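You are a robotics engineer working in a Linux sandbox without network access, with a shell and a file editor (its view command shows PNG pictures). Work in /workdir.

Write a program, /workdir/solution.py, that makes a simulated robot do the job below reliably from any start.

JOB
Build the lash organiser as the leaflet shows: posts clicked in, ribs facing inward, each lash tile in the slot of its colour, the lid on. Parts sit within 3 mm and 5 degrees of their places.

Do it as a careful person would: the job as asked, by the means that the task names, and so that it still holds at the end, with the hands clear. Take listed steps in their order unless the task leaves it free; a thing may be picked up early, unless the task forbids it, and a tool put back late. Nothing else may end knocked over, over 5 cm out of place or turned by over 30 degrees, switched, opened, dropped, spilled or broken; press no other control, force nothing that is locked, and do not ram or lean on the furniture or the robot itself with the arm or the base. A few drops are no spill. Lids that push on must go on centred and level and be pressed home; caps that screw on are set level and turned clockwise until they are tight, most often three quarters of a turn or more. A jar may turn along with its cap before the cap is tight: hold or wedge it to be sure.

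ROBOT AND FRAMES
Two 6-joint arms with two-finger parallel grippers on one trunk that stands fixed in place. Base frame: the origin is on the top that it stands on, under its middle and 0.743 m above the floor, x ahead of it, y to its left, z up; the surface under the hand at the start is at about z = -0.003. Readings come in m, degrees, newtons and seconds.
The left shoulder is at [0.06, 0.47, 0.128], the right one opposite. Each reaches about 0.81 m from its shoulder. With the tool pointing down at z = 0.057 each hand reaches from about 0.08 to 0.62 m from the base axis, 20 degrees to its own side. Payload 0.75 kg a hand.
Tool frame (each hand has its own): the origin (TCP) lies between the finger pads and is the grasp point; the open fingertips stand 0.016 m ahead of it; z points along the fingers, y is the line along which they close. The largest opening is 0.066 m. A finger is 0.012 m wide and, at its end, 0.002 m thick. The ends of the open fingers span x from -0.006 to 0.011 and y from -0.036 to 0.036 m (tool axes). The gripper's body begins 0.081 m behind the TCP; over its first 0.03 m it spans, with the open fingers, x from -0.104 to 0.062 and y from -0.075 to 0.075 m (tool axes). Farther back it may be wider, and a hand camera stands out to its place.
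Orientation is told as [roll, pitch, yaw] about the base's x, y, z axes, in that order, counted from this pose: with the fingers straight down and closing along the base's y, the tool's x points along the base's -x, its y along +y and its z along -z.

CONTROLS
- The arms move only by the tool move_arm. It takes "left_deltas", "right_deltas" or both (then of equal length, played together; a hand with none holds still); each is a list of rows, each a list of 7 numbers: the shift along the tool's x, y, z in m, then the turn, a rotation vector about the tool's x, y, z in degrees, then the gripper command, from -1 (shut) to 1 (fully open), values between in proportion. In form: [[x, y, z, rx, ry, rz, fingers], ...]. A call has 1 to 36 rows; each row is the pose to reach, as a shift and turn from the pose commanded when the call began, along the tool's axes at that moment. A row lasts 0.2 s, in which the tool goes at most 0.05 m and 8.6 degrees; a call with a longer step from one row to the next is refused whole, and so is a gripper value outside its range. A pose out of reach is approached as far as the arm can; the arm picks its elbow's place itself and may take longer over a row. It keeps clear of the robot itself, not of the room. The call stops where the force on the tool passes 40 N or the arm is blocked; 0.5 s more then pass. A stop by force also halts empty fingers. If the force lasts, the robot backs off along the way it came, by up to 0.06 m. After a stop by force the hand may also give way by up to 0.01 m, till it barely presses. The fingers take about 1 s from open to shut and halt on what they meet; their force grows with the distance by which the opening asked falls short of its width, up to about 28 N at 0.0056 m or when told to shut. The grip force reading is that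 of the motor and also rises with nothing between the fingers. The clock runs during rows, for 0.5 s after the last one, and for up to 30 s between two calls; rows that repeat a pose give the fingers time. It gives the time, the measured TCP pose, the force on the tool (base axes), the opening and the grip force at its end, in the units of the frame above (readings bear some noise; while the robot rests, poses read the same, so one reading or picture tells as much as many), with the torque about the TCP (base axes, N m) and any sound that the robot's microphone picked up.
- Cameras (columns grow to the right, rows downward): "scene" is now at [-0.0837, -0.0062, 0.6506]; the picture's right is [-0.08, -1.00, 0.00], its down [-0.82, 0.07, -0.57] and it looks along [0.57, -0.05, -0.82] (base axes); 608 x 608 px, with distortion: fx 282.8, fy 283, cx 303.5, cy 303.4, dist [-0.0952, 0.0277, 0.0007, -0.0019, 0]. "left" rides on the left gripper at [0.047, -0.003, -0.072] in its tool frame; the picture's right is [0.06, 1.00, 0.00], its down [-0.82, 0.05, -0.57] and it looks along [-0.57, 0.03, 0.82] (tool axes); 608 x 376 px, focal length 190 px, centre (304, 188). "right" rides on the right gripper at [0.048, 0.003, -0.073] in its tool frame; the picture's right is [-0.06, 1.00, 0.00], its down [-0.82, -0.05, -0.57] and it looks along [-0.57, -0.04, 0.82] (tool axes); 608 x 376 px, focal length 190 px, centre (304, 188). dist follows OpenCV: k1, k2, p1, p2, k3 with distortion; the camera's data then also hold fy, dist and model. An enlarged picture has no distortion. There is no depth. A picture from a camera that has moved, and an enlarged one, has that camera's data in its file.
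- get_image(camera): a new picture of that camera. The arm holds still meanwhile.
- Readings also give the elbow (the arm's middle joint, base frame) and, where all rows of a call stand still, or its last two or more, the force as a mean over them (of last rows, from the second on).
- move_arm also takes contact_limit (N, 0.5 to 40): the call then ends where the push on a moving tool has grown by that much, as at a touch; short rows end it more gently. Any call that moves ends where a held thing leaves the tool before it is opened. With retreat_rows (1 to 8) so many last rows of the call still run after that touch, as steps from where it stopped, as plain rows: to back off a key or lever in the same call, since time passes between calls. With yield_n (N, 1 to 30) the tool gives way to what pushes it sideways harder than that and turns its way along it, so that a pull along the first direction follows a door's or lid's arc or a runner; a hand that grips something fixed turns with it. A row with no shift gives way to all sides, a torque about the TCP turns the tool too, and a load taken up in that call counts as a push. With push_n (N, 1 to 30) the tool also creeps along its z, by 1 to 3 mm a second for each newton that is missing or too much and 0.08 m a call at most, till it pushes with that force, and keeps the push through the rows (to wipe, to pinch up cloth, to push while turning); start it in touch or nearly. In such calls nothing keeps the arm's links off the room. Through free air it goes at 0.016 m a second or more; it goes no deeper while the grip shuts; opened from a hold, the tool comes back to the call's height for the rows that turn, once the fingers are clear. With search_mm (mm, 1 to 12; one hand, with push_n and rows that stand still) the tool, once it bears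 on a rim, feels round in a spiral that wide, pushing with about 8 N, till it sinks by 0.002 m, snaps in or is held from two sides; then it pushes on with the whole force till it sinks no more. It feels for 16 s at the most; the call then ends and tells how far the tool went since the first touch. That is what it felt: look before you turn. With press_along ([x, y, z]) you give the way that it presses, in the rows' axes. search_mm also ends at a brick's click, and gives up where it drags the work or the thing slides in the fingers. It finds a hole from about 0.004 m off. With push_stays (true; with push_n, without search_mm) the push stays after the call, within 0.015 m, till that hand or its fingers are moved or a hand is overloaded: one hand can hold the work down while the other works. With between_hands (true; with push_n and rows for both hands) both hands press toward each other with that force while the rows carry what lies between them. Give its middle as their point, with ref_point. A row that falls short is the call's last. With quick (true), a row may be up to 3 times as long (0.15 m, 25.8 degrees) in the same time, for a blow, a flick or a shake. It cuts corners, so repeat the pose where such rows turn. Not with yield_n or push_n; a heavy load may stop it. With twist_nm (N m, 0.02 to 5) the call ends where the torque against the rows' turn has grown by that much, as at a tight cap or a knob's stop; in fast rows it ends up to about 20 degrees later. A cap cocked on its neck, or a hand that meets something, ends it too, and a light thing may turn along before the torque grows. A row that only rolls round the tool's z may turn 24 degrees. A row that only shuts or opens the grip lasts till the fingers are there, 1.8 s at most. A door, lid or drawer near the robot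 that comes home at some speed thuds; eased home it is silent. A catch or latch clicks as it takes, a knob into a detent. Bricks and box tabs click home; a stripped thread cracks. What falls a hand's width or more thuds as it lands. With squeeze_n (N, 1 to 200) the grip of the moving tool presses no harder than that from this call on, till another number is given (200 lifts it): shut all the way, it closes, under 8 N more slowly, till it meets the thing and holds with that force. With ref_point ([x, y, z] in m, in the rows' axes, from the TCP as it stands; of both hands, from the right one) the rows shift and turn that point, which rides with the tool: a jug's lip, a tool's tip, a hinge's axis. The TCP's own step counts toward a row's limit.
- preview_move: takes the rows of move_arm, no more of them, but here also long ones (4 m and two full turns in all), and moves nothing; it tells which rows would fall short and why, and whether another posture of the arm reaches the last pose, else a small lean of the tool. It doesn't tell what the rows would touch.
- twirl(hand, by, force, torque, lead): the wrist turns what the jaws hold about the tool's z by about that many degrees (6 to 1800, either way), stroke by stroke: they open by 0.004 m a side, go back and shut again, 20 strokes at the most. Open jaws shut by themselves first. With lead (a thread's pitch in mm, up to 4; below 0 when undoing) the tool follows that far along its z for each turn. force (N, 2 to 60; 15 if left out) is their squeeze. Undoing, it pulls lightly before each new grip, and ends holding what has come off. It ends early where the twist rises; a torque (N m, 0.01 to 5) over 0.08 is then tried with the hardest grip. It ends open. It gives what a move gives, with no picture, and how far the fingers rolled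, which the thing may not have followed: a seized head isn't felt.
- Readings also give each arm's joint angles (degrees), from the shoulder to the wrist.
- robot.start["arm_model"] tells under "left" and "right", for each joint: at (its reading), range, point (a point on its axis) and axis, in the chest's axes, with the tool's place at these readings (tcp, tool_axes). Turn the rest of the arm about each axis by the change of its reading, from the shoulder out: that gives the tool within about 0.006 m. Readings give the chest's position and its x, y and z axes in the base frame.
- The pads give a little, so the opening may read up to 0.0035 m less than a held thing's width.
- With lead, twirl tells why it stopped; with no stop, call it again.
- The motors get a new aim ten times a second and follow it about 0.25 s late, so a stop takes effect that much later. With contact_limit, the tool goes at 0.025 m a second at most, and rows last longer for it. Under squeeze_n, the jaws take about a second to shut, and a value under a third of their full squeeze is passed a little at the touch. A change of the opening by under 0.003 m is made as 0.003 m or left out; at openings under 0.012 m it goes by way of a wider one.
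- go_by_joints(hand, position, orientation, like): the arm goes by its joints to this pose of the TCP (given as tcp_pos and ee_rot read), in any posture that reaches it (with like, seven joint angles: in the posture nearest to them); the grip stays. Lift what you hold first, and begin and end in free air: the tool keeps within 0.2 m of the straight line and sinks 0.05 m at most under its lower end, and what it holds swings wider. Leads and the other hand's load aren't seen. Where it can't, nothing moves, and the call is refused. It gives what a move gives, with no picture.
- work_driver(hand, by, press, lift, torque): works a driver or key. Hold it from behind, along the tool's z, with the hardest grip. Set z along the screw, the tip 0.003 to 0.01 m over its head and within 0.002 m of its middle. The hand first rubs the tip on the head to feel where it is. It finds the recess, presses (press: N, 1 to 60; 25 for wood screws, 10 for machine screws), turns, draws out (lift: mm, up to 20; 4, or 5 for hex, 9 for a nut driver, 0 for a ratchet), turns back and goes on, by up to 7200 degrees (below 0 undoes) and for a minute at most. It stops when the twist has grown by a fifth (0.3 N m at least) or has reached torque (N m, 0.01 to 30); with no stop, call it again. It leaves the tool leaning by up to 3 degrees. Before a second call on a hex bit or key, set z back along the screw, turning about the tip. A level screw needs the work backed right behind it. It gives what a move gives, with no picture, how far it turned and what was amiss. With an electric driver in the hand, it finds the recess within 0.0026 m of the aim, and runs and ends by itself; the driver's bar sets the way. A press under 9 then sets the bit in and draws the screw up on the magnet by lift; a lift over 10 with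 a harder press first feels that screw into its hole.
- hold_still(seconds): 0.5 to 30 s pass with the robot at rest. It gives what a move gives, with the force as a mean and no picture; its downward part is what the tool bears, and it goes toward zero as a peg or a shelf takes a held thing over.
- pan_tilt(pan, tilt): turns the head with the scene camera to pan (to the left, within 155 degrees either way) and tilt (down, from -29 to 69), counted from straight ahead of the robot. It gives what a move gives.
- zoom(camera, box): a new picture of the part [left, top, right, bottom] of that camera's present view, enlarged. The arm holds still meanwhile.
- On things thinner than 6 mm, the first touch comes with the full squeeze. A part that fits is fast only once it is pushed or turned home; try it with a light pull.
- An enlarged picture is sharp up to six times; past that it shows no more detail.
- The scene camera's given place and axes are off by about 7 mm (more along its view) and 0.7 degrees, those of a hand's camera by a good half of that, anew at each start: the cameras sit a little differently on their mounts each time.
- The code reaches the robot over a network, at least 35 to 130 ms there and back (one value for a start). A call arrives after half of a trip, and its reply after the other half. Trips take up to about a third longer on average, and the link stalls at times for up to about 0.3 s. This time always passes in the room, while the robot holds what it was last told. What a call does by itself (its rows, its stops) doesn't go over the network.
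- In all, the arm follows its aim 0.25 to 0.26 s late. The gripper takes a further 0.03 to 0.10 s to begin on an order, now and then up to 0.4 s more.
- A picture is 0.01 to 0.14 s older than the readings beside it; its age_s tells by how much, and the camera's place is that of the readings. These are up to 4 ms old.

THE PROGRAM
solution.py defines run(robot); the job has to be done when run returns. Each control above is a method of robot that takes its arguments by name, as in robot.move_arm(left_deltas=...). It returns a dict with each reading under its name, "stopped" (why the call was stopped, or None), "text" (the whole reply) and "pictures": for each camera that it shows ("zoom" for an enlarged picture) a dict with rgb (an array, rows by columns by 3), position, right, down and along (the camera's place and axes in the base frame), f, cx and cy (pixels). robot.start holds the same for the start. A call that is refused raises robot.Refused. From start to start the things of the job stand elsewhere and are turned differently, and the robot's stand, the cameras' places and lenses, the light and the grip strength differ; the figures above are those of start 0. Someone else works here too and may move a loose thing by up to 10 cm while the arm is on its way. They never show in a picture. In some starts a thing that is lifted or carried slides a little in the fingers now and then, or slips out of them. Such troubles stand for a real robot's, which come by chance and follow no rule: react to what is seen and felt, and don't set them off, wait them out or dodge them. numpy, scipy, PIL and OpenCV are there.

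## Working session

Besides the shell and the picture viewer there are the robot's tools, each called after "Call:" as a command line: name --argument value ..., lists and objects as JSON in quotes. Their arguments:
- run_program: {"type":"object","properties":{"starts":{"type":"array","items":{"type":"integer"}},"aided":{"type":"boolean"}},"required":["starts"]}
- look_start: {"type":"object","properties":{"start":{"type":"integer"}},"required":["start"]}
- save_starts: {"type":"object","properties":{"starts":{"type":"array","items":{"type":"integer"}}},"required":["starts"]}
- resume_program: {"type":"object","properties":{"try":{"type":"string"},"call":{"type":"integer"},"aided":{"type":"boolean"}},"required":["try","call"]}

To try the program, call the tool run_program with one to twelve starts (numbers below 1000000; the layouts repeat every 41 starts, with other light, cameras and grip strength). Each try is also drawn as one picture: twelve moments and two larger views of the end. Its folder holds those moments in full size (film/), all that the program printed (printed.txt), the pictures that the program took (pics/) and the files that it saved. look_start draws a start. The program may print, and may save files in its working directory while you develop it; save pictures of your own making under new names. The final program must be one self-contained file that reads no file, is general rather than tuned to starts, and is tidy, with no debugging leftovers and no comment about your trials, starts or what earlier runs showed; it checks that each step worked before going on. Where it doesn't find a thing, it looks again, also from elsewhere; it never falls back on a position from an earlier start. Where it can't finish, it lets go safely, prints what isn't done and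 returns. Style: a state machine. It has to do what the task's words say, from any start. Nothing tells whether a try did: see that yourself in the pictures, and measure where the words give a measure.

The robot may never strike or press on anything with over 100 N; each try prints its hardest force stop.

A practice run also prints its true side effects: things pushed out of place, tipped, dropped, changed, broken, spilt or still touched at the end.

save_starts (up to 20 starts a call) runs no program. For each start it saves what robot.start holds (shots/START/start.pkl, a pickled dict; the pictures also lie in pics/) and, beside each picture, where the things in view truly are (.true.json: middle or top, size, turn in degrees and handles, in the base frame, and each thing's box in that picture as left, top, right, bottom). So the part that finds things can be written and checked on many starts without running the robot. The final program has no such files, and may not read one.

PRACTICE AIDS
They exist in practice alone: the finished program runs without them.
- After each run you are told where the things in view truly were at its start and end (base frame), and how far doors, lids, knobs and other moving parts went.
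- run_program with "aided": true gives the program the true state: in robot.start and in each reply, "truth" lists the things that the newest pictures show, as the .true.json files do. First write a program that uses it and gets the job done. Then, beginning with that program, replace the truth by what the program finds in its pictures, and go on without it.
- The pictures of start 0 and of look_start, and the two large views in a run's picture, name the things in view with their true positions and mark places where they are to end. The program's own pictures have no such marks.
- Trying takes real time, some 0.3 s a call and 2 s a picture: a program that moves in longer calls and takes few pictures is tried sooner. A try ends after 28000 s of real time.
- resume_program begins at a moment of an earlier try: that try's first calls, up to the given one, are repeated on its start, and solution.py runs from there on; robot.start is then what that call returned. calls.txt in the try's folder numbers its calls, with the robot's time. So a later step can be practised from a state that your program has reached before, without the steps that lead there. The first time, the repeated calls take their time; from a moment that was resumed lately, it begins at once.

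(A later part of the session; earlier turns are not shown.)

```bash
cd /workdir && ls && wc -l src/* && cat src/00_head* src/30_arm*
```

```text
build.py
exp
lg
mont.py
pics
runs
shots
sm
solution.py
src
src_013
src_014
start0
v
  110 src/00_head.py
  209 src/10_shapes.py
  331 src/20_vision.py
  268 src/30_arm.py
  139 src/40_parts.py
  214 src/50_bench.py
  176 src/60_plans.py
  390 src/70_job.py
 1837 total
"""Builds the lash organiser: posts, side panels, end panels, lash tiles, lid.

The arms are soft and their readings are off by millimetres and degrees, so every grip and
every fit is steered by sight: solid models of the parts are fitted to the edges in the
pictures, and each fit also teaches a model of the arm's error.
"""
import functools
import itertools
from dataclasses import dataclass, replace

import cv2
import numpy as np
from scipy import ndimage
from scipy.optimize import linear_sum_assignment
from scipy.spatial import ConvexHull
from scipy.spatial.transform import Rotation

MM = 0.001
DEG = np.pi / 180
UP = np.array([0.0, 0.0, 1.0])


class Setback(Exception):
    """A step did not work out and may be tried again."""


# ---------------------------------------------------------------- poses

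DOWNWARD = np.diag([-1.0, 1.0, -1.0, 1.0])


def pose(rotation, position):
    T = np.eye(4)
    T[:3, :3], T[:3, 3] = rotation, position
    return T


def shift(x=0.0, y=0.0, z=0.0):
    return pose(np.eye(3), (x, y, z))


def twist(v):
    """The pose given by a shift and a rotation vector."""
    return pose(cv2.Rodrigues(np.array(v[3:], float))[0], v[:3])


def untwist(T):
    return np.r_[T[:3, 3], Rotation.from_matrix(T[:3, :3]).as_rotvec()]


def turn(x=0.0, y=0.0, z=0.0):
    return twist((0, 0, 0, x, y, z))


def pivoted(point, T):
    """The same motion, but with its turn about that point."""
    return shift(*point) @ T @ shift(*-np.asarray(point))


def inverse(T):
    return pose(T[:3, :3].T, -T[:3, :3].T @ T[:3, 3])


def apply(T, points):
    return np.asarray(points, float) @ T[:3, :3].T + T[:3, 3]


def yaw_of(T):
    return np.arctan2(T[1, 0], T[0, 0])


def wrap(angle, period=2 * np.pi):
    return (angle + period / 2) % period - period / 2


def norm(v):
    return np.linalg.norm(v, axis=-1)


def unit(v):
    return v / np.maximum(norm(v), 1e-12)[..., None]


def adjoint(T):
    """Turns a small twist in the frame T into the same twist in T's parent frame."""
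    R = T[:3, :3]
    return np.block([[R, np.cross(T[:3, 3], R.T).T], [np.zeros((3, 3)), R]])


def spread(mm, degrees):
    """Covariance of a small twist, from its deviations along and about the three axes."""
    return np.diag(np.r_[np.ones(3) * mm * MM, np.ones(3) * degrees * DEG] ** 2)


def about(point, covariance):
    """The covariance of a twist whose turns are about that point rather than the origin."""
    return adjoint(shift(*point)) @ covariance @ adjoint(shift(*point)).T


def eased(count):
    """Shares of a way, up to 1, in steps that are shorter at both ends."""
    steps = np.minimum(np.minimum(np.arange(1, count + 1), np.arange(count, 0, -1) - 0.4), 3)
    return np.cumsum(steps) / steps.sum()


def camera_pose(picture):
    u, _, vt = np.linalg.svd(np.c_[picture["right"], picture["down"], picture["along"]])
    return pose(u @ vt, picture["position"])


# ---------------------------------------------------------------- the arms

class Arm:
    """One arm: its kinematics with their learned errors, and moves that allow for its friction."""

    UPPER, BEND, FORE, HAND = 0.30585, 11.23 * DEG, 0.3, 0.1997
    REACH, WIDEST = 0.587, 66 * MM
    LIMITS = np.array([[-170, -70, 6, -110, 15, -170], [170, 66, 160, 110, 122, 170]]) * DEG
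    FRICTION = np.array([0.28, 0.27, 0.27, 0.1, 0.1, 0.3]) * DEG
    STIFFNESS = np.array([400, 400, 400, 100, 100, 30])
    SHOULDER = np.eye(6)[1]

    def __init__(self, robot, name, belief):
        self.robot, self.name, self.belief = robot, name, belief
        self.side = 1 if name == "left" else -1
        self.shoulder = np.array([0.06, 0.47 * self.side, 0.128])
        frame = self.base = belief.doubt(Frame(shift(*self.shoulder)), spread([5, 5, 1.5], [0.3, 0.3, 0.7]))
        self.links, self.errors = [], []
        for axis, degrees in zip((2, 1, 1, 2, 1, 2), (0.1, 0.2, 0.35, 2.2, 1.6, 1.8)):
            self.links.append(Frame(np.eye(4), frame))
            frame = belief.doubt(Frame(np.eye(4), self.links[-1]), spread(0.25, 0.06 + degrees * np.eye(3)[axis]))
            self.errors.append(frame)
        self.tool = belief.doubt(Frame(np.eye(4), frame, GRIPPER), spread(0.3, 0.1))
        self.fingers = {side: Frame(np.eye(4), self.tool, FINGERS[side]) for side in (-1, 1)}
        self.bodies = [Frame(np.eye(4), self.errors[2], FOREARM), self.tool, *self.fingers.values()]
        self.q, self.asked, self.adrift = np.zeros(6), self.WIDEST, True
        self.held, self.twin, self.clicked = None, None, False
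        self.read(robot.start)
        self.aim = self.reading
        self.mount = inverse(self.reading) @ camera_pose(robot.start["pictures"][name])
        self.camera = belief.doubt(Frame(self.mount, self.tool), spread([3, 3, 5], 0.4))

    def link_poses(self, q):
        elbow = shift(self.UPPER * np.sin(self.BEND), 0, self.UPPER * np.cos(self.BEND))
        return [turn(z=q[0]), turn(y=q[1]), elbow @ turn(y=q[2]), shift(z=self.FORE) @ turn(z=q[3]),
                turn(y=q[4]), shift(z=self.HAND) @ turn(z=q[5])]

    def nominal(self, q):
        """The tool's pose as the motors would read it."""
        return functools.reduce(np.matmul, self.link_poses(q), shift(*self.shoulder))

    def actual(self, q):
        """The tool's pose with the errors learned so far."""
        links = [link @ error.T for link, error in zip(self.link_poses(q), self.errors)]
        return functools.reduce(np.matmul, links, self.base.T) @ self.tool.T

    def jacobian(self, q, point):
        frames = list(itertools.accumulate(self.link_poses(q), np.matmul, initial=shift(*self.shoulder)))[1:]
        axes = np.array([T[:3, axis] for T, axis in zip(frames, (2, 1, 1, 2, 1, 2))])
        return np.c_[np.cross(axes, point - np.array(frames)[:, :3, 3]), axes].T

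    def wrist(self, T):
        return T[..., :3, 3] - self.HAND * T[..., :3, 2] - self.shoulder

    def angles(self, T):
        """The joint angles at which the motors read this pose."""
        x, y, z = wrist = self.wrist(T)
        elbow = np.arccos(np.clip((wrist @ wrist - self.UPPER ** 2 - self.FORE ** 2)
                                  / (2 * self.UPPER * self.FORE), -1, 1))
        lean = np.arctan2(np.hypot(x, y), z) - np.arctan2(np.sin(elbow), self.UPPER / self.FORE + np.cos(elbow))
        M = turn(y=-lean - elbow) @ turn(z=-np.arctan2(y, x)) @ T
        return np.array([np.arctan2(y, x), lean - self.BEND, elbow + self.BEND, np.arctan2(M[1, 2], M[0, 2]),
                         np.arccos(np.clip(M[2, 2], -1, 1)), np.arctan2(M[2, 1], -M[2, 0])])

    def strain(self, T):
        """How awkward the pose is for the arm: 0 is easy, infinite is out of reach."""
        q, stretch = self.angles(T), norm(self.wrist(T))
        margin = min((q - self.LIMITS[0]).min(), (self.LIMITS[1] - q).min())
        if stretch > self.REACH - 10 * MM or margin < 6 * DEG or norm(self.wrist(T)[:2]) < 0.13:
            return np.inf
        return max(0, (stretch - 0.53) / 0.04) ** 2 + max(0, 1 - margin / (25 * DEG)) ** 2 + 0.3 * q[3] ** 2

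    def solve(self, T):
        """The joint angles that truly bring the tool to this pose."""
        q = self.angles(T)
        for _ in range(4):
            q = self.angles(self.nominal(q) @ inverse(self.actual(q)) @ T)
        if norm(self.wrist(self.nominal(q))) > self.REACH + 8 * MM or np.any((q < self.LIMITS[0] - 0.05)
                                                                             | (q > self.LIMITS[1] + 0.05)):
            raise Setback(f"out of the {self.name} arm's reach")
        return q

    def sag(self, q):
        """How far gravity pulls the joints past their aim."""
        levers = -self.jacobian(q, self.nominal(q)[:3, 3])[2]
        wrist = levers[1] - norm(self.wrist(self.nominal(q))[:2])
        return DEG * np.array([0, 0.43 + 3.17 * levers[1] - 2.74 * levers[2] + 0.58 * wrist,
                               0.19 + 1.18 * levers[2] - 0.94 * wrist, 1.9 * levers[3], 1.9 * levers[4], 0])

    def note(self, reading):
        """Takes in a reading of the tool's pose."""
        q = self.angles(reading)
        keep = np.exp(-norm(q - self.q) / 0.5)
        self.tool.T = twist(keep * untwist(self.tool.T))
        self.belief.doubt(self.tool, (1 - keep ** 2) * spread(0.3, 0.1), keep)
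        self.q, self.reading = q, reading
        for link, T in zip(self.links, self.link_poses(q)):
            link.T = T

    def read(self, reply):
        turned = Rotation.from_euler("xyz", reply[self.name + "_ee_rot"], degrees=True).as_matrix()
        self.note(pose(turned, reply[self.name + "_tcp_pos"]) @ DOWNWARD)
        self.opening, self.force = reply[self.name + "_opening"], np.array(reply[self.name + "_force"])
        self.clicked |= any(sound in reply["text"].partition("heard")[2] for sound in ("snap", "click"))
        for side, finger in self.fingers.items():
            finger.T = shift(y=side * self.opening / 2)

    def anchor(self):
        """Makes the commanded pose known, by asking for one outright."""
        angles = np.round(Rotation.from_matrix((self.reading @ DOWNWARD)[:3, :3]).as_euler("xyz", degrees=True), 1)
        position = np.round(self.reading[:3, 3] + 10 * MM * UP, 3)
        self.read(self.robot.go_by_joints(hand=self.name, position=position.tolist(), orientation=angles.tolist()))
        self.aim = pose(Rotation.from_euler("xyz", angles, degrees=True).as_matrix(), position) @ DOWNWARD
        self.adrift = False

    def play(self, aims):
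        """Commands these joint angles, a row each; False if the arm was stopped."""
        poses, last = [], self.aim
        for T in map(self.nominal, aims):
            step = untwist(inverse(last) @ T)
            count = int(max(norm(step[:3]) / 0.048, norm(step[3:]) / (8.3 * DEG))) + 1
            poses += [last @ twist(step * k / count) for k in range(1, count + 1)]
            last = T
        for first in range(0, len(poses), 36):
            chunk = poses[first:first + 36]
            rows = [[*(untwist(inverse(self.aim) @ T) / [1, 1, 1, DEG, DEG, DEG]).tolist(),
                     float(2 * self.asked / self.WIDEST - 1)] for T in chunk]
            reply = self.robot.move_arm(**{self.name + "_deltas": rows})
            self.read(reply)
            self.aim = chunk[-1]
            if reply["stopped"]:
                self.aim, self.adrift, self.twin.adrift = self.reading, True, True
                return False
        return True

    def lead(self, path):
        """Aims that take the joints along the path: ahead by their friction, which grows with load."""
        aims, last, heading = [], self.q, np.zeros(6)
        for q in path:
            moves, sag = np.abs(q - last) > 0.06 * DEG, self.sag(q)
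            heading, last = np.where(moves, np.sign(q - last), heading), np.where(moves, q, last)
            aims.append(q - sag + heading * (self.FRICTION + 0.32 * np.abs(sag)))
        return np.array(aims)

    def give(self, q, point, force):
        """How far the joints give when the point (tool axes) exerts that force."""
        return force @ self.jacobian(q, apply(self.nominal(q), point))[:3] / self.STIFFNESS

    def follow(self, path):
        return self.play(self.lead(path))

    def relax(self):
        self.follow([self.q] * 2)

    def pull(self, poses, newtons):
        """Takes the tool through the poses against a drag of that force."""
        path = [self.solve(T) for T in poses]
        ways = unit(np.diff([apply(T, PADS) for T in (self.tool.world, *poses)], axis=0) * [1, 1, 0])
        self.play(self.lead(path) + [self.give(q, PADS, newtons * way) for q, way in zip(path, ways)])
        self.relax()

    def line(self, T, step=6 * MM):
        """Moves the tool straight to the pose."""
        start = self.tool.world
        way = untwist(inverse(start) @ T)
        count = int((norm(way[:3]) + 0.15 * norm(way[3:])) / step) + 2
        return self.follow([self.solve(start @ twist(way * share)) for share in eased(count)])

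    def rise(self, height, way=UP):
        """Lifts the tool in a straight line, as far as the arm reaches."""
        wrist = self.wrist(self.reading)
        room = np.sqrt(max((self.REACH + 4 * MM) ** 2 - norm(np.cross(wrist, way)) ** 2, 0)) - wrist @ way
        return self.line(shift(*way * max(min(height, room), 0)) @ self.tool.world, 8 * MM)

    def raised(self, q):
        """The posture that has the hand well above everything, turned as in q."""
        T = self.nominal(q)
        x, y, z = wrist = self.wrist(T)
        scale = np.clip(np.hypot(x, y), 0.22, 0.44) / np.hypot(x, y)
        lifted = self.angles(shift(*(np.array([x * scale, y * scale, max(z, 0.29)]) - wrist)) @ T)
        lifted[5] = q[5] + wrap(lifted[5] - q[5])
        return np.clip(lifted, *self.LIMITS)

    def travel(self, T):
        """Goes over everything to the pose, from free air to free air."""
        goal = self.solve(T)
        if self.adrift:
            self.sweep([self.raised(self.q)])
            self.anchor()
        if np.abs(goal - self.q).max() > 2 * DEG:
            self.sweep([self.raised(self.q), self.raised(goal), goal])

    def sweep(self, corners):
        corners = np.array([self.q, *corners])
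        rows = np.r_[0, np.cumsum(norm(np.diff(corners, axis=0) / DEG / [4, 3, 4, 7, 7, 7]))]
        places = eased(int(rows[-1]) + 3) * rows[-1]
        if not self.follow(np.transpose([np.interp(places, rows, joint) for joint in corners.T])):
            raise Setback(f"the {self.name} arm was stopped on its way")

    def grip(self, opening):
        """Sets the fingers and waits till they rest."""
        self.asked = min(opening, self.WIDEST)
        for _ in range(3):
            before = self.opening
            self.follow([self.q] * 5)
            if min(abs(self.opening - self.asked), abs(self.opening - before)) < 1 * MM:
                break

    def steer(self, T, point):
        """How wrist and shoulder alone bring the point (tool axes) to where the pose has it.

        Gives the wrist's change, the depth of the shoulder's dip and the tilt that is left.
        """
        tool = self.tool.world
        miss = np.r_[apply(T, point) - apply(tool, point), untwist(T @ inverse(tool))[3:]]
        J = self.jacobian(self.q, apply(self.reading, point))
        change = np.zeros(6)
        change[[1, 3, 4, 5]] = np.linalg.solve(J[[0, 1, 2, 5]][:, [1, 3, 4, 5]], miss[[0, 1, 2, 5]])
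        return change * (1 - self.SHOULDER), -change[1] * J[2, 1], norm((miss - J @ change)[3:5])

    def poise(self, T, point, height, tolerance, radius=0.03):
        """Comes to rest so that dipping the shoulder by about that height brings the tool to the pose.

        Every move lands a little off and the big joints stick, so the last millimetres are made by
        the wrist alone, judged within that radius of the point (tool axes) that has to fit.
        """
        hover = self.solve(T)
        hover[1] += height / self.jacobian(hover, apply(T, point))[2, 1]
        owed = np.zeros(6)
        for attempt in range(30):
            wrist, depth, tilt = self.steer(T, point)
            allowance = 1 + attempt / 10
            miss = self.jacobian(self.q, apply(self.reading, point)) @ wrist * [1, 1, 0, 0, 0, radius]
            if not -2.4 * MM < depth - height < 3 * MM or tilt > 0.8 * DEG * allowance:
                self.line(self.actual(hover))
                owed *= 0
            elif norm(miss) > tolerance * allowance:
                self.play(self.lead([self.q + 0.7 * wrist]) + owed + 0.05 * DEG * (-1) ** attempt * self.SHOULDER)
                owed = np.clip(owed + 0.15 * wrist, -0.3 * DEG, 0.3 * DEG)
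            else:
                return depth
        self.adrift = True
        raise Setback(f"the {self.name} hand does not settle")

    def dip(self, depth, point, wrist=None, leeway=1.3 * MM):
        """Lowers the point (tool axes) by the shoulder alone, after that change of the wrist."""
        rate = -self.SHOULDER / self.jacobian(self.q, apply(self.reading, point))[2, 1]
        path = [] if wrist is None else [self.q + wrist * share for share in (0.6, 1, 1)]
        start, extra = path[-1] if path else self.q, 0.0
        self.follow(path + [start + rate * depth * share for share in eased(int(abs(depth) / (2.5 * MM)) + 2)])
        for _ in range(2):
            short = depth - (self.q - start)[1] / rate[1]
            if short > leeway:
                extra = min(extra + 0.6 * short, 4 * MM)
                self.follow([self.q + rate * (short + extra * share) for share in (0, 0.6, 1)])

    def press(self, point, most):
        """Pushes straight down at the point (tool axes), harder and harder, till a click or that force."""
        rest, give = self.q - self.sag(self.q), self.give(self.q, point, -UP)
        push, more = 0.0, min(most, 16)
        while more > 1.5 and push < 1.7 * most:
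            if not self.play([rest + give * (push + more * share) for share in eased(4)]) or self.clicked:
                break
            push, more = push + more, min(most - self.force[2], 6)
        self.relax()
        return self.clicked
```

```bash
cd /workdir && cat src/60_plans*
```

```text
# ---------------------------------------------------------------- planning

TOO_COSTLY, HANDOVER_COST = 16, 3


def raised(T, height):
    return shift(z=height) @ T


def way_out(T):
    """The most upward direction in which a tool at this pose can move along its pads."""
    return unit(UP - T[2, 1] * T[:3, 1])


def backed(T, distance):
    return shift(*way_out(T) * distance) @ T


def hover_height(kind):
    return kind.entry + max(kind.corner[2], 0) + 12 * MM


def cheapest(options):
    return min(options, key=lambda option: option[0])


def best_way(bench, arm, part, seat, grip):
    """The strain and the pose on the foot with which the part, so gripped, is best put into its seat."""
    best = np.inf, None
    for way in seat.ways(part):
        T = bench.foot.world @ way @ grip.T
        strain = max(arm.strain(T), arm.strain(raised(T, hover_height(part.kind))))
        if strain < best[0] and T[2, 2] < -0.4:
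            room = bench.clearance(hand_at(T, grip.width - MM), part) / MM
            best = cheapest([best, (strain + 0.15 * max(5 - room, 0) ** 2 if room > 0.5 else np.inf, way)])
    return best


def pick_strain(arm, part, T):
    """Strain of taking the part with the tool at T; the fingers have to close level and point down."""
    if T[2, 2] > -0.55 or abs(T[2, 1]) > 0.75:
        return np.inf
    return max(arm.strain(T), arm.strain(backed(T, part.kind.lift - 10 * MM)))


def best_opening(bench, part, grip):
    """The cost of the crowding around the fingers, and the opening that keeps it least.

    Loose posts may be nudged aside if need be; nothing else may be touched.
    """
    options = []
    for opening in {min(grip.width + 2 * gap * MM, Arm.WIDEST) for gap in (6, 4, 2.5)}:
        hand = hand_at(part.world @ grip.T, opening)
        room = bench.clearance(hand, part) / MM
        firm_room = room if room > 2 else bench.clearance(hand, part, *bench.loose("post")) / MM
        narrowness = 6 - (opening - grip.width) / (2 * MM)
        options.append((2 * max(2 - firm_room, 0) ** 2 + 0.7 * max(3 - room, 0) + 0.03 * narrowness ** 2, opening))
    return min(options)


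def second_grips(bench, taker, part, seat, grip):
    """Grips, the best first, with which the other hand can take the part over; those that suit the seat lead."""
    holder = hand_at(grip.T, grip.width + 8 * MM)
    seating = [other for other in part.kind.grips if other.T[:3, 2] @ grip.T[:3, 2] < 0.35]
    spares = [other for other in part.kind.spares if other.T[:3, 2] @ grip.T[:3, 2] < 0 and other.width < 20 * MM]
    for other in sorted(seating, key=lambda other: other.cost) + spares:
        if separation(holder, hand_at(other.T, other.width + 12 * MM) + hand_at(other.T, other.width)) > 6 * MM:
            strain = best_way(bench, taker, part, seat, other)[0] if other in seating else 2 * HANDOVER_COST
            if strain < 2 or other in spares:
                yield strain + other.cost, other


def plan_handover(bench, giver, part, seat, grip):
    """The other hand's grip, and the part's pose in the air while it changes hands."""
    taker = giver.twin
    for _, other in itertools.islice(second_grips(bench, taker, part, seat, grip), 8):
        pointing = [[0, -giver.side, -1], [0, -taker.side, -1]]
        facing = Rotation.align_vectors(pointing, [grip.T[:3, 2], other.T[:3, 2] + 0.01 * other.T[:3, 1]])[0]
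        options = []
        for x, roll, pitch, yaw in itertools.product((0.26, 0.34), (0, -20, 20), (0, -25, 25), (0, -25, 25)):
            T = (shift(x, 0, 0.19) @ turn(roll * DEG, pitch * DEG, yaw * DEG) @ pose(facing.as_matrix(), 0)
                 @ shift(*-apply(other.T, PADS)))
            options.append((sum(arm.strain(T @ G @ shift(z=-back)) for arm, G in ((giver, grip.T), (taker, other.T))
                                for back in (0, 0.09)) + (abs(roll) + abs(pitch) + abs(yaw)) / 100, T))
        strain, T = cheapest(options)
        if strain < 5:
            return other, T
    raise Setback(f"the {part.name} cannot change hands")


def plan_pick(bench, seat):
    """The loose part, arm, grip and opening with which the seat is best filled."""
    options = [(grip.cost + pick_strain(arm, part, part.world @ grip.T) + HANDOVER_COST * (not direct), direct, part, arm, grip)
               for part in bench.loose(seat.name) for arm in bench.arms.values() for direct in (True, False)
               for grip in part.kind.grips + ([] if direct else part.kind.spares)]
    best = TOO_COSTLY, None
    for cost, direct, part, arm, grip in sorted(options, key=lambda option: option[0]):
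        if cost >= best[0] - 0.2:
            break
        crowding, opening = best_opening(bench, part, grip)
        if cost + crowding < best[0] - 0.2:
            onward = (best_way(bench, arm, part, seat, grip) if direct
                      else next(second_grips(bench, arm.twin, part, seat, grip), [np.inf]))[0]
            best = cheapest([best, (cost + crowding + onward, (part, arm, grip, opening))])
    if best[1] is None:
        raise Setback(f"there is no way to take the {seat.name}")
    return best[1]


def plan_set_down(bench, arm):
    """The tool's pose that has the held part on the table, as far from other things as can be."""
    part, options = arm.held, []
    for x, y, yaw in itertools.product(np.arange(0.08, 0.45, 0.04), np.arange(0.1, 0.4, 0.05), (0, np.pi / 2)):
        T = shift(x, y * arm.side) @ turn(z=-yaw * arm.side) @ DOWNWARD
        T = raised(T, bench.level - min(apply(T @ part.T, part.shape.outline)[:, 2].min(), -17 * MM))
        if arm.strain(T) + arm.strain(raised(T, 70 * MM)) < np.inf:
            solids = hand_at(T, arm.opening + 12 * MM) + [(T @ part.T, part.shape)]
            options.append((arm.strain(T) - separation(solids, bench.obstacles(part)) / MM, T))
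    return cheapest(options)[1]


def stretch(bench, x, y, yaw):
    """How far from its shoulder a wrist has to go to fill the open seats, for each place of the foot."""
    place, heading, worst = np.asarray(x + 1j * y)[..., None], np.exp(1j * np.asarray(yaw))[..., None], 0
    for seat in bench.seats:
        if seat.part is None:
            kind = kind_of(seat.name)
            arm = bench.arms[kind.hand]
            tools = np.array([seat.T @ grip.T for grip in kind.grips if grip.cost <= 0.5])
            wrists = arm.wrist(raised(tools, bench.foot.world[2, 3] + hover_height(kind))) + arm.shoulder * [1, 1, 0]
            flat = np.abs(place + heading * (wrists[:, 0] + 1j * wrists[:, 1]) - complex(*arm.shoulder[:2]))
            worst = np.maximum(worst, np.hypot(flat, wrists[:, 2]).min(-1))
    return worst


def plan_drag(bench, holding=None):
    """The arm, the socket and the foot's poses along the stroke that best brings the foot within reach.

    A slab that is pulled by one point turns by (r x v) / (r^2 + c^2), where c is the radius of its friction.
    """
    step, friction_radius = 12 * MM, 0.12
    T = bench.foot.world
    obstacles = np.vstack([apply(thing.world, thing.shape.outline) for thing in bench.things(bench.foot)
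                           if thing.parent is bench.table] + [SURROUNDINGS.outline])
    obstacles = np.unique(np.round((obstacles[:, 0] + 1j * obstacles[:, 1]) / (8 * MM))) * 8 * MM
    obstacles = np.complex64(obstacles[np.abs(obstacles - 0.3) < 0.32])
    lengths = step * np.arange(24)
    moves = step * np.exp(1j * (np.arange(0, 360, 15)[:, None, None] * DEG + np.linspace(-8, 8, 5)[:, None] * lengths))
    moves = moves.reshape(-1, len(lengths)) * (lengths > 0)
    best = np.inf, None
    for corner in CORNERS:
        lever = complex(*corner) * MM
        sockets = complex(*T[:2, 3]) + lever * np.exp(1j * yaw_of(T)) + np.cumsum(moves, axis=1)
        yaws = np.full(moves.shape, yaw_of(T))
        for k in range(1, len(lengths)):
            moment = (np.conj(lever * np.exp(1j * yaws[:, k - 1])) * moves[:, k]).imag
            yaws[:, k] = yaws[:, k - 1] + moment / (abs(lever) ** 2 + friction_radius ** 2)
        places = sockets - lever * np.exp(1j * yaws)
        local = (obstacles - np.complex64(places)[..., None]) * np.complex64(np.exp(-1j * yaws))[..., None]
        room = np.maximum(np.abs(local.real) - 122 * MM, np.abs(local.imag + 8 * MM) - 75 * MM).min(2)
        cost = (10 * np.maximum(stretch(bench, places.real, places.imag, yaws) - 0.535, 0) + 0.5 * lengths
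                + 3 * np.maximum(0.025 - room, 0) + 5 * np.maximum(0.235 - places.real, 0))
        for arm in [arm for arm in bench.arms.values() if arm.held is None]:
            possible = (np.abs(sockets - complex(*arm.shoulder[:2])) < 0.55) & (room > min(8 * MM, room[0, 0] - MM))
            possible = np.logical_and.accumulate(possible, axis=1) & (lengths > 0)
            costs = np.where(possible, cost + 0.08 * (holding != (arm, corner)), np.inf)
            i, j = np.unravel_index(costs.argmin(), costs.shape)
            if costs[i, j] < best[0]:
                stroke = [shift(place.real, place.imag, T[2, 3]) @ turn(z=yaw)
                          for place, yaw in zip(places[i, :j + 1], yaws[i, :j + 1])]
                best = costs[i, j], (arm, corner, stroke)
    if best[1] is None:
        raise Setback("the foot cannot be brought within reach")
    return best[1]
```

```bash
cd /workdir && cat src/70_job*
```

```text
# ---------------------------------------------------------------- the state machine

class Job:
    """Each state is a method that does one step, checks it and returns the next state."""

    MOST_SETBACKS = 8
    SPOTS = [(x, y) for y in (0.3, 0.05, -0.2, -0.42) for x in (0.12, 0.39)]

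    def __init__(self, robot):
        self.robot, self.bench = robot, Bench(robot)
        self.belief = self.bench.belief
        self.arm = self.part = self.seat = self.grip = self.opening = self.way = self.corner = None
        self.setbacks = self.attempts = self.handovers = self.drags = 0
        self.calibrated = False

    def run(self, state=None):
        state = state or self.begin
        while state is not None and self.setbacks < self.MOST_SETBACKS + 3:
            try:
                state = self.step(state)
            except (Setback, self.robot.Refused) as trouble:
                print(f"{state.__name__}: {trouble}")
                self.setbacks += 1
                state = self.recover
        missing = [seat.name for seat in self.bench.seats if seat.part is None]
        print("Not put in: " + ", ".join(missing) if missing else "The organiser is built.")

    def step(self, state):
        return state()

    # Places for a hand that has nothing to do.

    @staticmethod
    def stand_aside(arm):
        arm.travel(shift(0.3, 0.58 * arm.side, 0.23) @ turn(z=-np.pi / 2 * arm.side) @ DOWNWARD)

    def watch(self, arm, spot=None, x=0.34):
        """Holds the hand's camera so that it sees the spot, or else the foot, between the open fingers."""
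        spot = self.bench.foot.world[:2, 3] if spot is None else spot
        y = arm.side * np.clip(arm.side * spot[1] + 0.31, 0.2, 0.62)
        if arm.held is None:
            arm.asked = arm.WIDEST
        arm.travel(shift(x, y, 0.18) @ turn(z=np.arctan2(spot[1] - y, spot[0] - x)) @ DOWNWARD @ turn(y=-8 * DEG))

    # Getting to know the bench.

    def begin(self):
        for arm in self.bench.arms.values():
            arm.anchor()
        return self.survey

    def survey(self):
        bench = self.bench
        for arm in bench.arms.values():
            self.stand_aside(arm)
        for name in bench.trays:
            bench.find_tray(name)
        bench.find_foot()
        return self.search if self.calibrated else self.take_stock

    def take_stock(self):
        for name in self.bench.trays:
            self.bench.take_stock(name)
        self.bench.find_posts()
        return self.calibrate

    def calibrate(self):
        bench = self.bench
        for arm in bench.arms.values():
            target = (bench.foot.world[:3, 3] + bench.trays[arm.name].world[:3, 3]) / 2
            bearing = np.arctan2(*(target - arm.shoulder)[1::-1])
            seen = 0
            for distance, yaw, tilt, opening in ((0.36, 0, 5, 66), (0.42, 90, 20, 24), (0.42, -90, 15, 66)):
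                arm.asked = opening * MM
                arm.travel(shift(*arm.shoulder[:2], 0.19) @ turn(z=bearing) @ shift(distance)
                           @ turn(z=yaw * DEG * arm.side) @ DOWNWARD @ turn(y=tilt * DEG))
                tips = apply(arm.tool.world, region_points((span(0.02), span(0.045))))
                views = [bench.view(arm.name), bench.view(arm.name, tips)]
                bench.learn_mount(arm, views)
                seen += bench.confirm(views[:1], starts=500) and bench.confirm(views)
            self.stand_aside(arm)
            if seen < 2:
                raise Setback(f"the {arm.name} camera does not recognise the bench")
        self.calibrated = True
        return self.search

    def search(self):
        """Looks for each missing part where it was last seen, then all over the table."""
        bench = self.bench
        for part in [part for part in bench.parts if part.parent is None]:
            last_seen = part.T[:2, 3]
            for spot in [last_seen] + sorted(self.SPOTS, key=lambda spot: norm(spot - last_seen)):
                for arm in bench.arms.values():
                    self.watch(arm, spot, x=(0.26, 0.34, 0.4)[self.setbacks % 3])
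                if bench.hunt(part, spot):
                    break
            for seat in [seat for seat in bench.seats if seat.part is None]:
                if part.parent is not None and seat.name == part.name != "post" and seat.has(part, bench.foot):
                    self.settle(part, seat)
        return self.choose

    def recover(self):
        """Frees both hands from whatever they touch; a part that is still held stays in the hand."""
        for arm in self.bench.arms.values():
            if arm.held is not None and not self.holds(arm, self.grip.width):
                arm.held = None
            if arm.held is None and arm.asked == 0:
                arm.grip(arm.opening + 6 * MM)
            if arm.tool.world[2, 3] < 0.15:
                arm.rise(70 * MM)
        self.attempts = self.handovers = 0
        if self.part is not None and self.arm.held is None:
            self.part.lose()
            self.part = None
        if self.part is not None and (self.setbacks % 3 == 0 or self.setbacks >= self.MOST_SETBACKS):
            return self.set_down
        return self.survey if self.setbacks < self.MOST_SETBACKS else self.finish

    def set_down(self):
        """Lays the held part on a free place of the table."""
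        bench, arm = self.bench, self.arm
        self.stand_aside(arm.twin)
        T = plan_set_down(bench, arm)
        arm.travel(raised(T, 70 * MM))
        arm.line(T, 4 * MM)
        arm.grip(arm.opening + 12 * MM)
        arm.held = None
        return self.recover

    # Deciding what comes next.

    def choose(self):
        bench = self.bench
        seats = [seat for seat in bench.seats if seat.part is None]
        if not seats:
            return self.finish
        foot = bench.foot.world
        if stretch(bench, *foot[:2, 3], yaw_of(foot)) > 0.555 + 0.004 * self.drags:
            return self.drag
        if self.part is not None:
            self.watch(self.arm.twin)
            return self.carry
        name = seats[0].name
        if not bench.loose(name):
            raise Setback(f"no {name} is in sight")
        shoulder = bench.arms[bench.loose(name)[0].kind.hand].shoulder
        self.seat = max((seat for seat in seats if seat.name == name), key=lambda seat: norm((foot @ seat.T)[:3, 3] - shoulder))
        self.part, self.arm, self.grip, self.opening = plan_pick(bench, self.seat)
        return self.pick

    def drag(self):
        """Pulls the foot by a corner towards where both arms reach all its seats."""
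        bench, foot = self.bench, self.bench.foot
        self.drags += 1
        arm, corner, stroke = plan_drag(bench)
        socket, post = np.r_[corner, 0] * MM, bench.seats[CORNERS.index(corner)].part
        grip = min((grip.T for grip in grips(17, [(*corner, 6.5 if post is None else 56)], {0: 0}, 4)),
                   key=lambda grip: max(abs(arm.angles(T @ grip)[5]) for T in stroke)
                   - 100 * min(bench.clearance(hand_at(T @ grip, 29 * MM), foot, post) for T in (stroke[0], stroke[-1])))
        self.stand_aside(arm.twin)
        arm.asked = 29 * MM
        arm.travel(raised(foot.world @ grip, 60 * MM))
        arm.line(raised(foot.world @ grip, 30 * MM))
        self.belief.doubt(foot, spread([2, 2, 0], [0, 0, 1]))
        if not bench.confirm([bench.view(arm.name)], foot):
            raise Setback("the foot is not where it was")
        self.close_on(arm, foot.world @ grip, 17 * MM)
        for _ in range(6):
            stroke = stroke[1:8]
            arm.pull([T @ grip for T in stroke], 9)
            guess = shift(*apply(arm.tool.world, PADS)[:2], foot.T[2, 3]) @ turn(z=yaw_of(stroke[-1])) @ shift(*-socket)
            self.belief.place(foot, guess, bench.table, about(socket, spread([4, 4, 0.2], [0.1, 0.1, 6])))
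            if not (self.holds(arm, 17 * MM)
                    and bench.confirm([bench.view("scene", apply(foot.world, FOOT.outline))], foot, starts=300)):
                break
            if stretch(bench, *foot.T[:2, 3], yaw_of(foot.T)) < 0.542:
                break
            *holding, stroke = plan_drag(bench, (arm, corner))
            if holding != [arm, corner] or max(arm.strain(T @ grip) for T in stroke[:8]) == np.inf:
                break
        arm.grip(29 * MM)
        arm.rise(50 * MM)
        self.stand_aside(arm)
        bench.find_foot()
        return self.choose

    # Taking a part.

    @staticmethod
    def holds(arm, width):
        return max(width - 3.6 * MM, 1.2 * MM) < arm.opening < width + 1.5 * MM

    def close_on(self, arm, T, width):
        """Lowers the open fingers to the pose and shuts them on something that wide."""
        arm.line(backed(T, 22 * MM))
        arm.dip(arm.poise(T, PADS, 6 * MM, np.clip((arm.opening - width) / 7, 0.3 * MM, 0.9 * MM)), PADS, leeway=2.5 * MM)
        arm.grip(0)
        if not self.holds(arm, width):
            raise Setback("the fingers did not get hold")

    def pick(self):
        bench, arm, part = self.bench, self.arm, self.part
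        self.watch(arm.twin)
        arm.asked = max(45 * MM, self.opening)
        arm.travel(backed(part.world @ self.grip.T, part.kind.lift - 10 * MM))
        views = [bench.view(arm.name)]
        for doubt, least in ((1, 0.6), (4, 0.45)):
            self.belief.doubt(part, about(part.kind.middle, spread(doubt, doubt)))
            if bench.confirm(views, part, starts=200, least=least):
                break
        else:
            raise Setback(f"the {part.name} is not where it was")
        if part.name == "post" and part.world[2, 2] < 0.7:
            if bench.mistaken(views + [bench.view(arm.name, apply(part.world, POST.outline))], part):
                self.part = None
                return self.choose
        part.taken_from = [part.world]
        arm.grip(self.opening)
        self.close_on(arm, part.world @ self.grip.T, self.grip.width)
        self.take_up()
        arm.rise(part.kind.lift, way_out(arm.tool.world))
        self.attempts = self.handovers = 0
        return self.carry

    def hand_over(self):
        """Passes the part to the other hand, in the air over the foot."""
        bench, giver, part = self.bench, self.arm, self.part
        taker = giver.twin
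        self.handovers += 1
        if self.handovers > 3:
            raise Setback(f"no grip on the {part.name} suits its seat")
        grip, T = plan_handover(bench, giver, part, self.seat, self.present_grip())
        self.stand_aside(taker)
        giver.travel(T @ inverse(part.T))
        taker.asked = 45 * MM
        taker.travel(T @ grip.T @ shift(z=-90 * MM))
        for back in (35 * MM, 0):
            views = self.see_held()
            if back and part.strayed and bench.mistaken(views, part):
                self.watch(taker)
                return self.carry
            taker.grip(grip.width + 12 * MM + back / 2)
            taker.line(part.world @ grip.T @ shift(z=-back))
        taker.grip(0)
        if not self.holds(taker, grip.width):
            self.withdraw(taker)
            return self.hand_over
        giver.held, self.arm, self.grip = None, taker, grip
        self.take_up()
        self.withdraw(giver)
        return self.carry

    def withdraw(self, arm):
        arm.grip(max(arm.opening, self.grip.width) + 10 * MM)
        arm.line(arm.tool.world @ shift(z=-90 * MM), 10 * MM)
        self.watch(arm)

    def take_up(self):
        """Notes that the part now lies flat between the pads."""
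        arm, part = self.arm, self.part
        miss = untwist(pivoted(-PADS, inverse(arm.tool.world) @ part.world @ self.grip.T))
        held = pivoted(PADS, twist(miss * [1, 0, 1, 0, 1, 0])) @ inverse(self.grip.T)
        self.belief.place(part, held, arm.tool, spread(0, 0))
        arm.held = part
        self.allow_slip(1, 1)

    def present_grip(self):
        return Grip(inverse(self.part.T), self.grip.width, 0)

    def allow_slip(self, mm, degrees):
        pads = adjoint(inverse(self.part.T) @ shift(*PADS))
        self.belief.doubt(self.part, pads @ spread([mm, 0.2, mm], [0.7, degrees, 0.7]) @ pads.T)

    def check_held(self):
        if not self.holds(self.arm, self.grip.width):
            raise Setback(f"the {self.part.name} has slipped out")

    def see_held(self, *also):
        """Looks from all three cameras at the held part and, if that is given too, at the foot."""
        bench, arm, part = self.bench, self.arm, self.part
        self.check_held()
        points = np.vstack([apply(T, part.shape.outline) for T in [part.world] + [foot.world @ self.way for foot in also]])
        views = [bench.view(arm.name, points if part.name == "post" else None), bench.view("scene", points),
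                 bench.view(arm.twin.name, points)]
        for slip, shove, least in ((4, 0.75, 0.55), (10, 3, 0.33)):
            self.allow_slip(slip, 1.5 * slip)
            self.belief.doubt(bench.foot, spread([shove, shove, 0], [0, 0, shove / 2]))
            if bench.confirm(views, part, *also, starts=300, least=least):
                return views
        raise Setback(f"the {part.name} or the foot is not where it should be")

    # Putting it in.

    def tool_for(self, height, lean=0.0, outward=0.0):
        """The tool's pose that has the part's leading corner that high over its place, the other one higher by lean."""
        corner = self.corner
        T = pivoted(corner, shift(np.sign(corner[0]) * outward) @ turn(y=lean and lean / (2 * corner[0])))
        return raised(self.bench.foot.world @ self.way, height) @ T @ inverse(self.part.T)

    def depth(self, corner):
        """How far that corner of the part has entered."""
        return self.part.kind.entry + corner[2] - apply(inverse(self.bench.foot.world @ self.way) @ self.part.world, corner)[2]

    def carry(self):
        """Brings the part over its seat."""
        arm, part = self.arm, self.part
        self.check_held()
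        self.way = best_way(self.bench, arm, part, self.seat, self.present_grip())[1]
        if self.way is None:
            return self.hand_over
        self.corner = part.kind.corner
        arm.travel(self.tool_for(hover_height(part.kind) + 10 * MM))
        views = self.see_held(self.bench.foot)
        return self.carry if part.strayed and self.bench.mistaken(views, part) else self.enter

    def enter(self):
        """Lowers the part into the mouth of its seat. A long one goes end first, then against that end, then level."""
        arm, part, kind = self.arm, self.part, self.part.kind
        lean, outward = 7 * MM * (kind.corner[0] > 0), -1.3 * MM if part.name == "lid" else MM
        nearer_end = np.sign(apply(inverse(part.world), arm.shoulder)[0])
        self.corner, trailing = (kind.corner * [end, 1, 1] for end in (nearer_end, -nearer_end))
        self.attempts, arm.clicked = self.attempts + 1, False
        point = apply(part.T, self.corner)
        arm.line(self.tool_for(hover_height(kind) - 2 * MM, lean))
        arm.poise(self.tool_for(kind.entry, lean, -0.9 * outward), point, hover_height(kind) - kind.entry - 8 * MM,
                  0.6 * MM, 1.5 * part.shape.half[0])
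        arm.dip((3 * MM if lean else 5 * MM) - self.depth(self.corner), point)
        if lean:
            point = apply(part.T, trailing)
            wrist, depth, _ = arm.steer(self.tool_for(kind.entry - lean, lean, 1.2 * outward), point)
            arm.dip(depth + 4.5 * MM, point, wrist)
            arm.relax()
            self.see_held(self.bench.foot)
        return self.push_down if min(self.depth(self.corner), self.depth(trailing)) > MM else self.back_out

    def push_down(self):
        arm, part, foot = self.arm, self.part, self.bench.foot
        if part.kind.entry > 20 * MM:
            arm.line(self.tool_for(part.kind.entry - 16 * MM), 4 * MM)
        for force in part.kind.presses:
            if part.name != "post":
                arm.line(self.tool_for(-0.5 * MM), 5 * MM)
            if arm.press(apply(part.T, (0, 0, 0)), force):
                return self.release
            self.see_held(foot)
            if not self.seat.has(part, foot, gap=6 * MM):
                return self.back_out
            if self.seat.has(part, foot, gap=1.5 * MM) and part.name != "post":
                break
        return self.back_out if part.name == "post" and not self.seat.has(part, foot, gap=MM) else self.release

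    def back_out(self):
        """Lifts the part clear of the seat for another try."""
        part = self.part
        deepest = max(self.depth(self.corner * [end, 1, 1]) for end in (-1, 1))
        self.arm.rise(deepest + hover_height(part.kind) - part.kind.entry + 5 * MM)
        if self.attempts > 4:
            raise Setback(f"the {part.name} does not go in")
        return self.carry

    def release(self):
        arm, part = self.arm, self.part
        arm.grip(self.grip.width + 6 * MM)
        arm.held = None
        self.belief.place(part, self.way, self.bench.foot, spread(1.5, 1.5))
        arm.rise(40 * MM)
        return self.inspect

    def inspect(self):
        """Sees that the part has stayed in its seat."""
        bench, part = self.bench, self.part
        self.belief.doubt(bench.foot, spread([1, 1, 0], [0, 0, 0.5]))
        views = bench.views(apply(part.world, 2 * part.shape.outline - part.shape.centre))
        if not (bench.confirm(views, part, least=0.2) and self.seat.has(part, bench.foot) or self.arm.clicked):
            raise Setback(f"the {part.name} has not stayed in its seat")
        self.settle(part, self.seat)
        self.part = None
        return self.choose

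    def settle(self, part, seat):
        self.belief.rehang(part, self.bench.foot)
        seat.part, self.setbacks = part, 0

    def finish(self):
        for arm in self.bench.arms.values():
            self.stand_aside(arm)


def run(robot):
    Job(robot).run()
```

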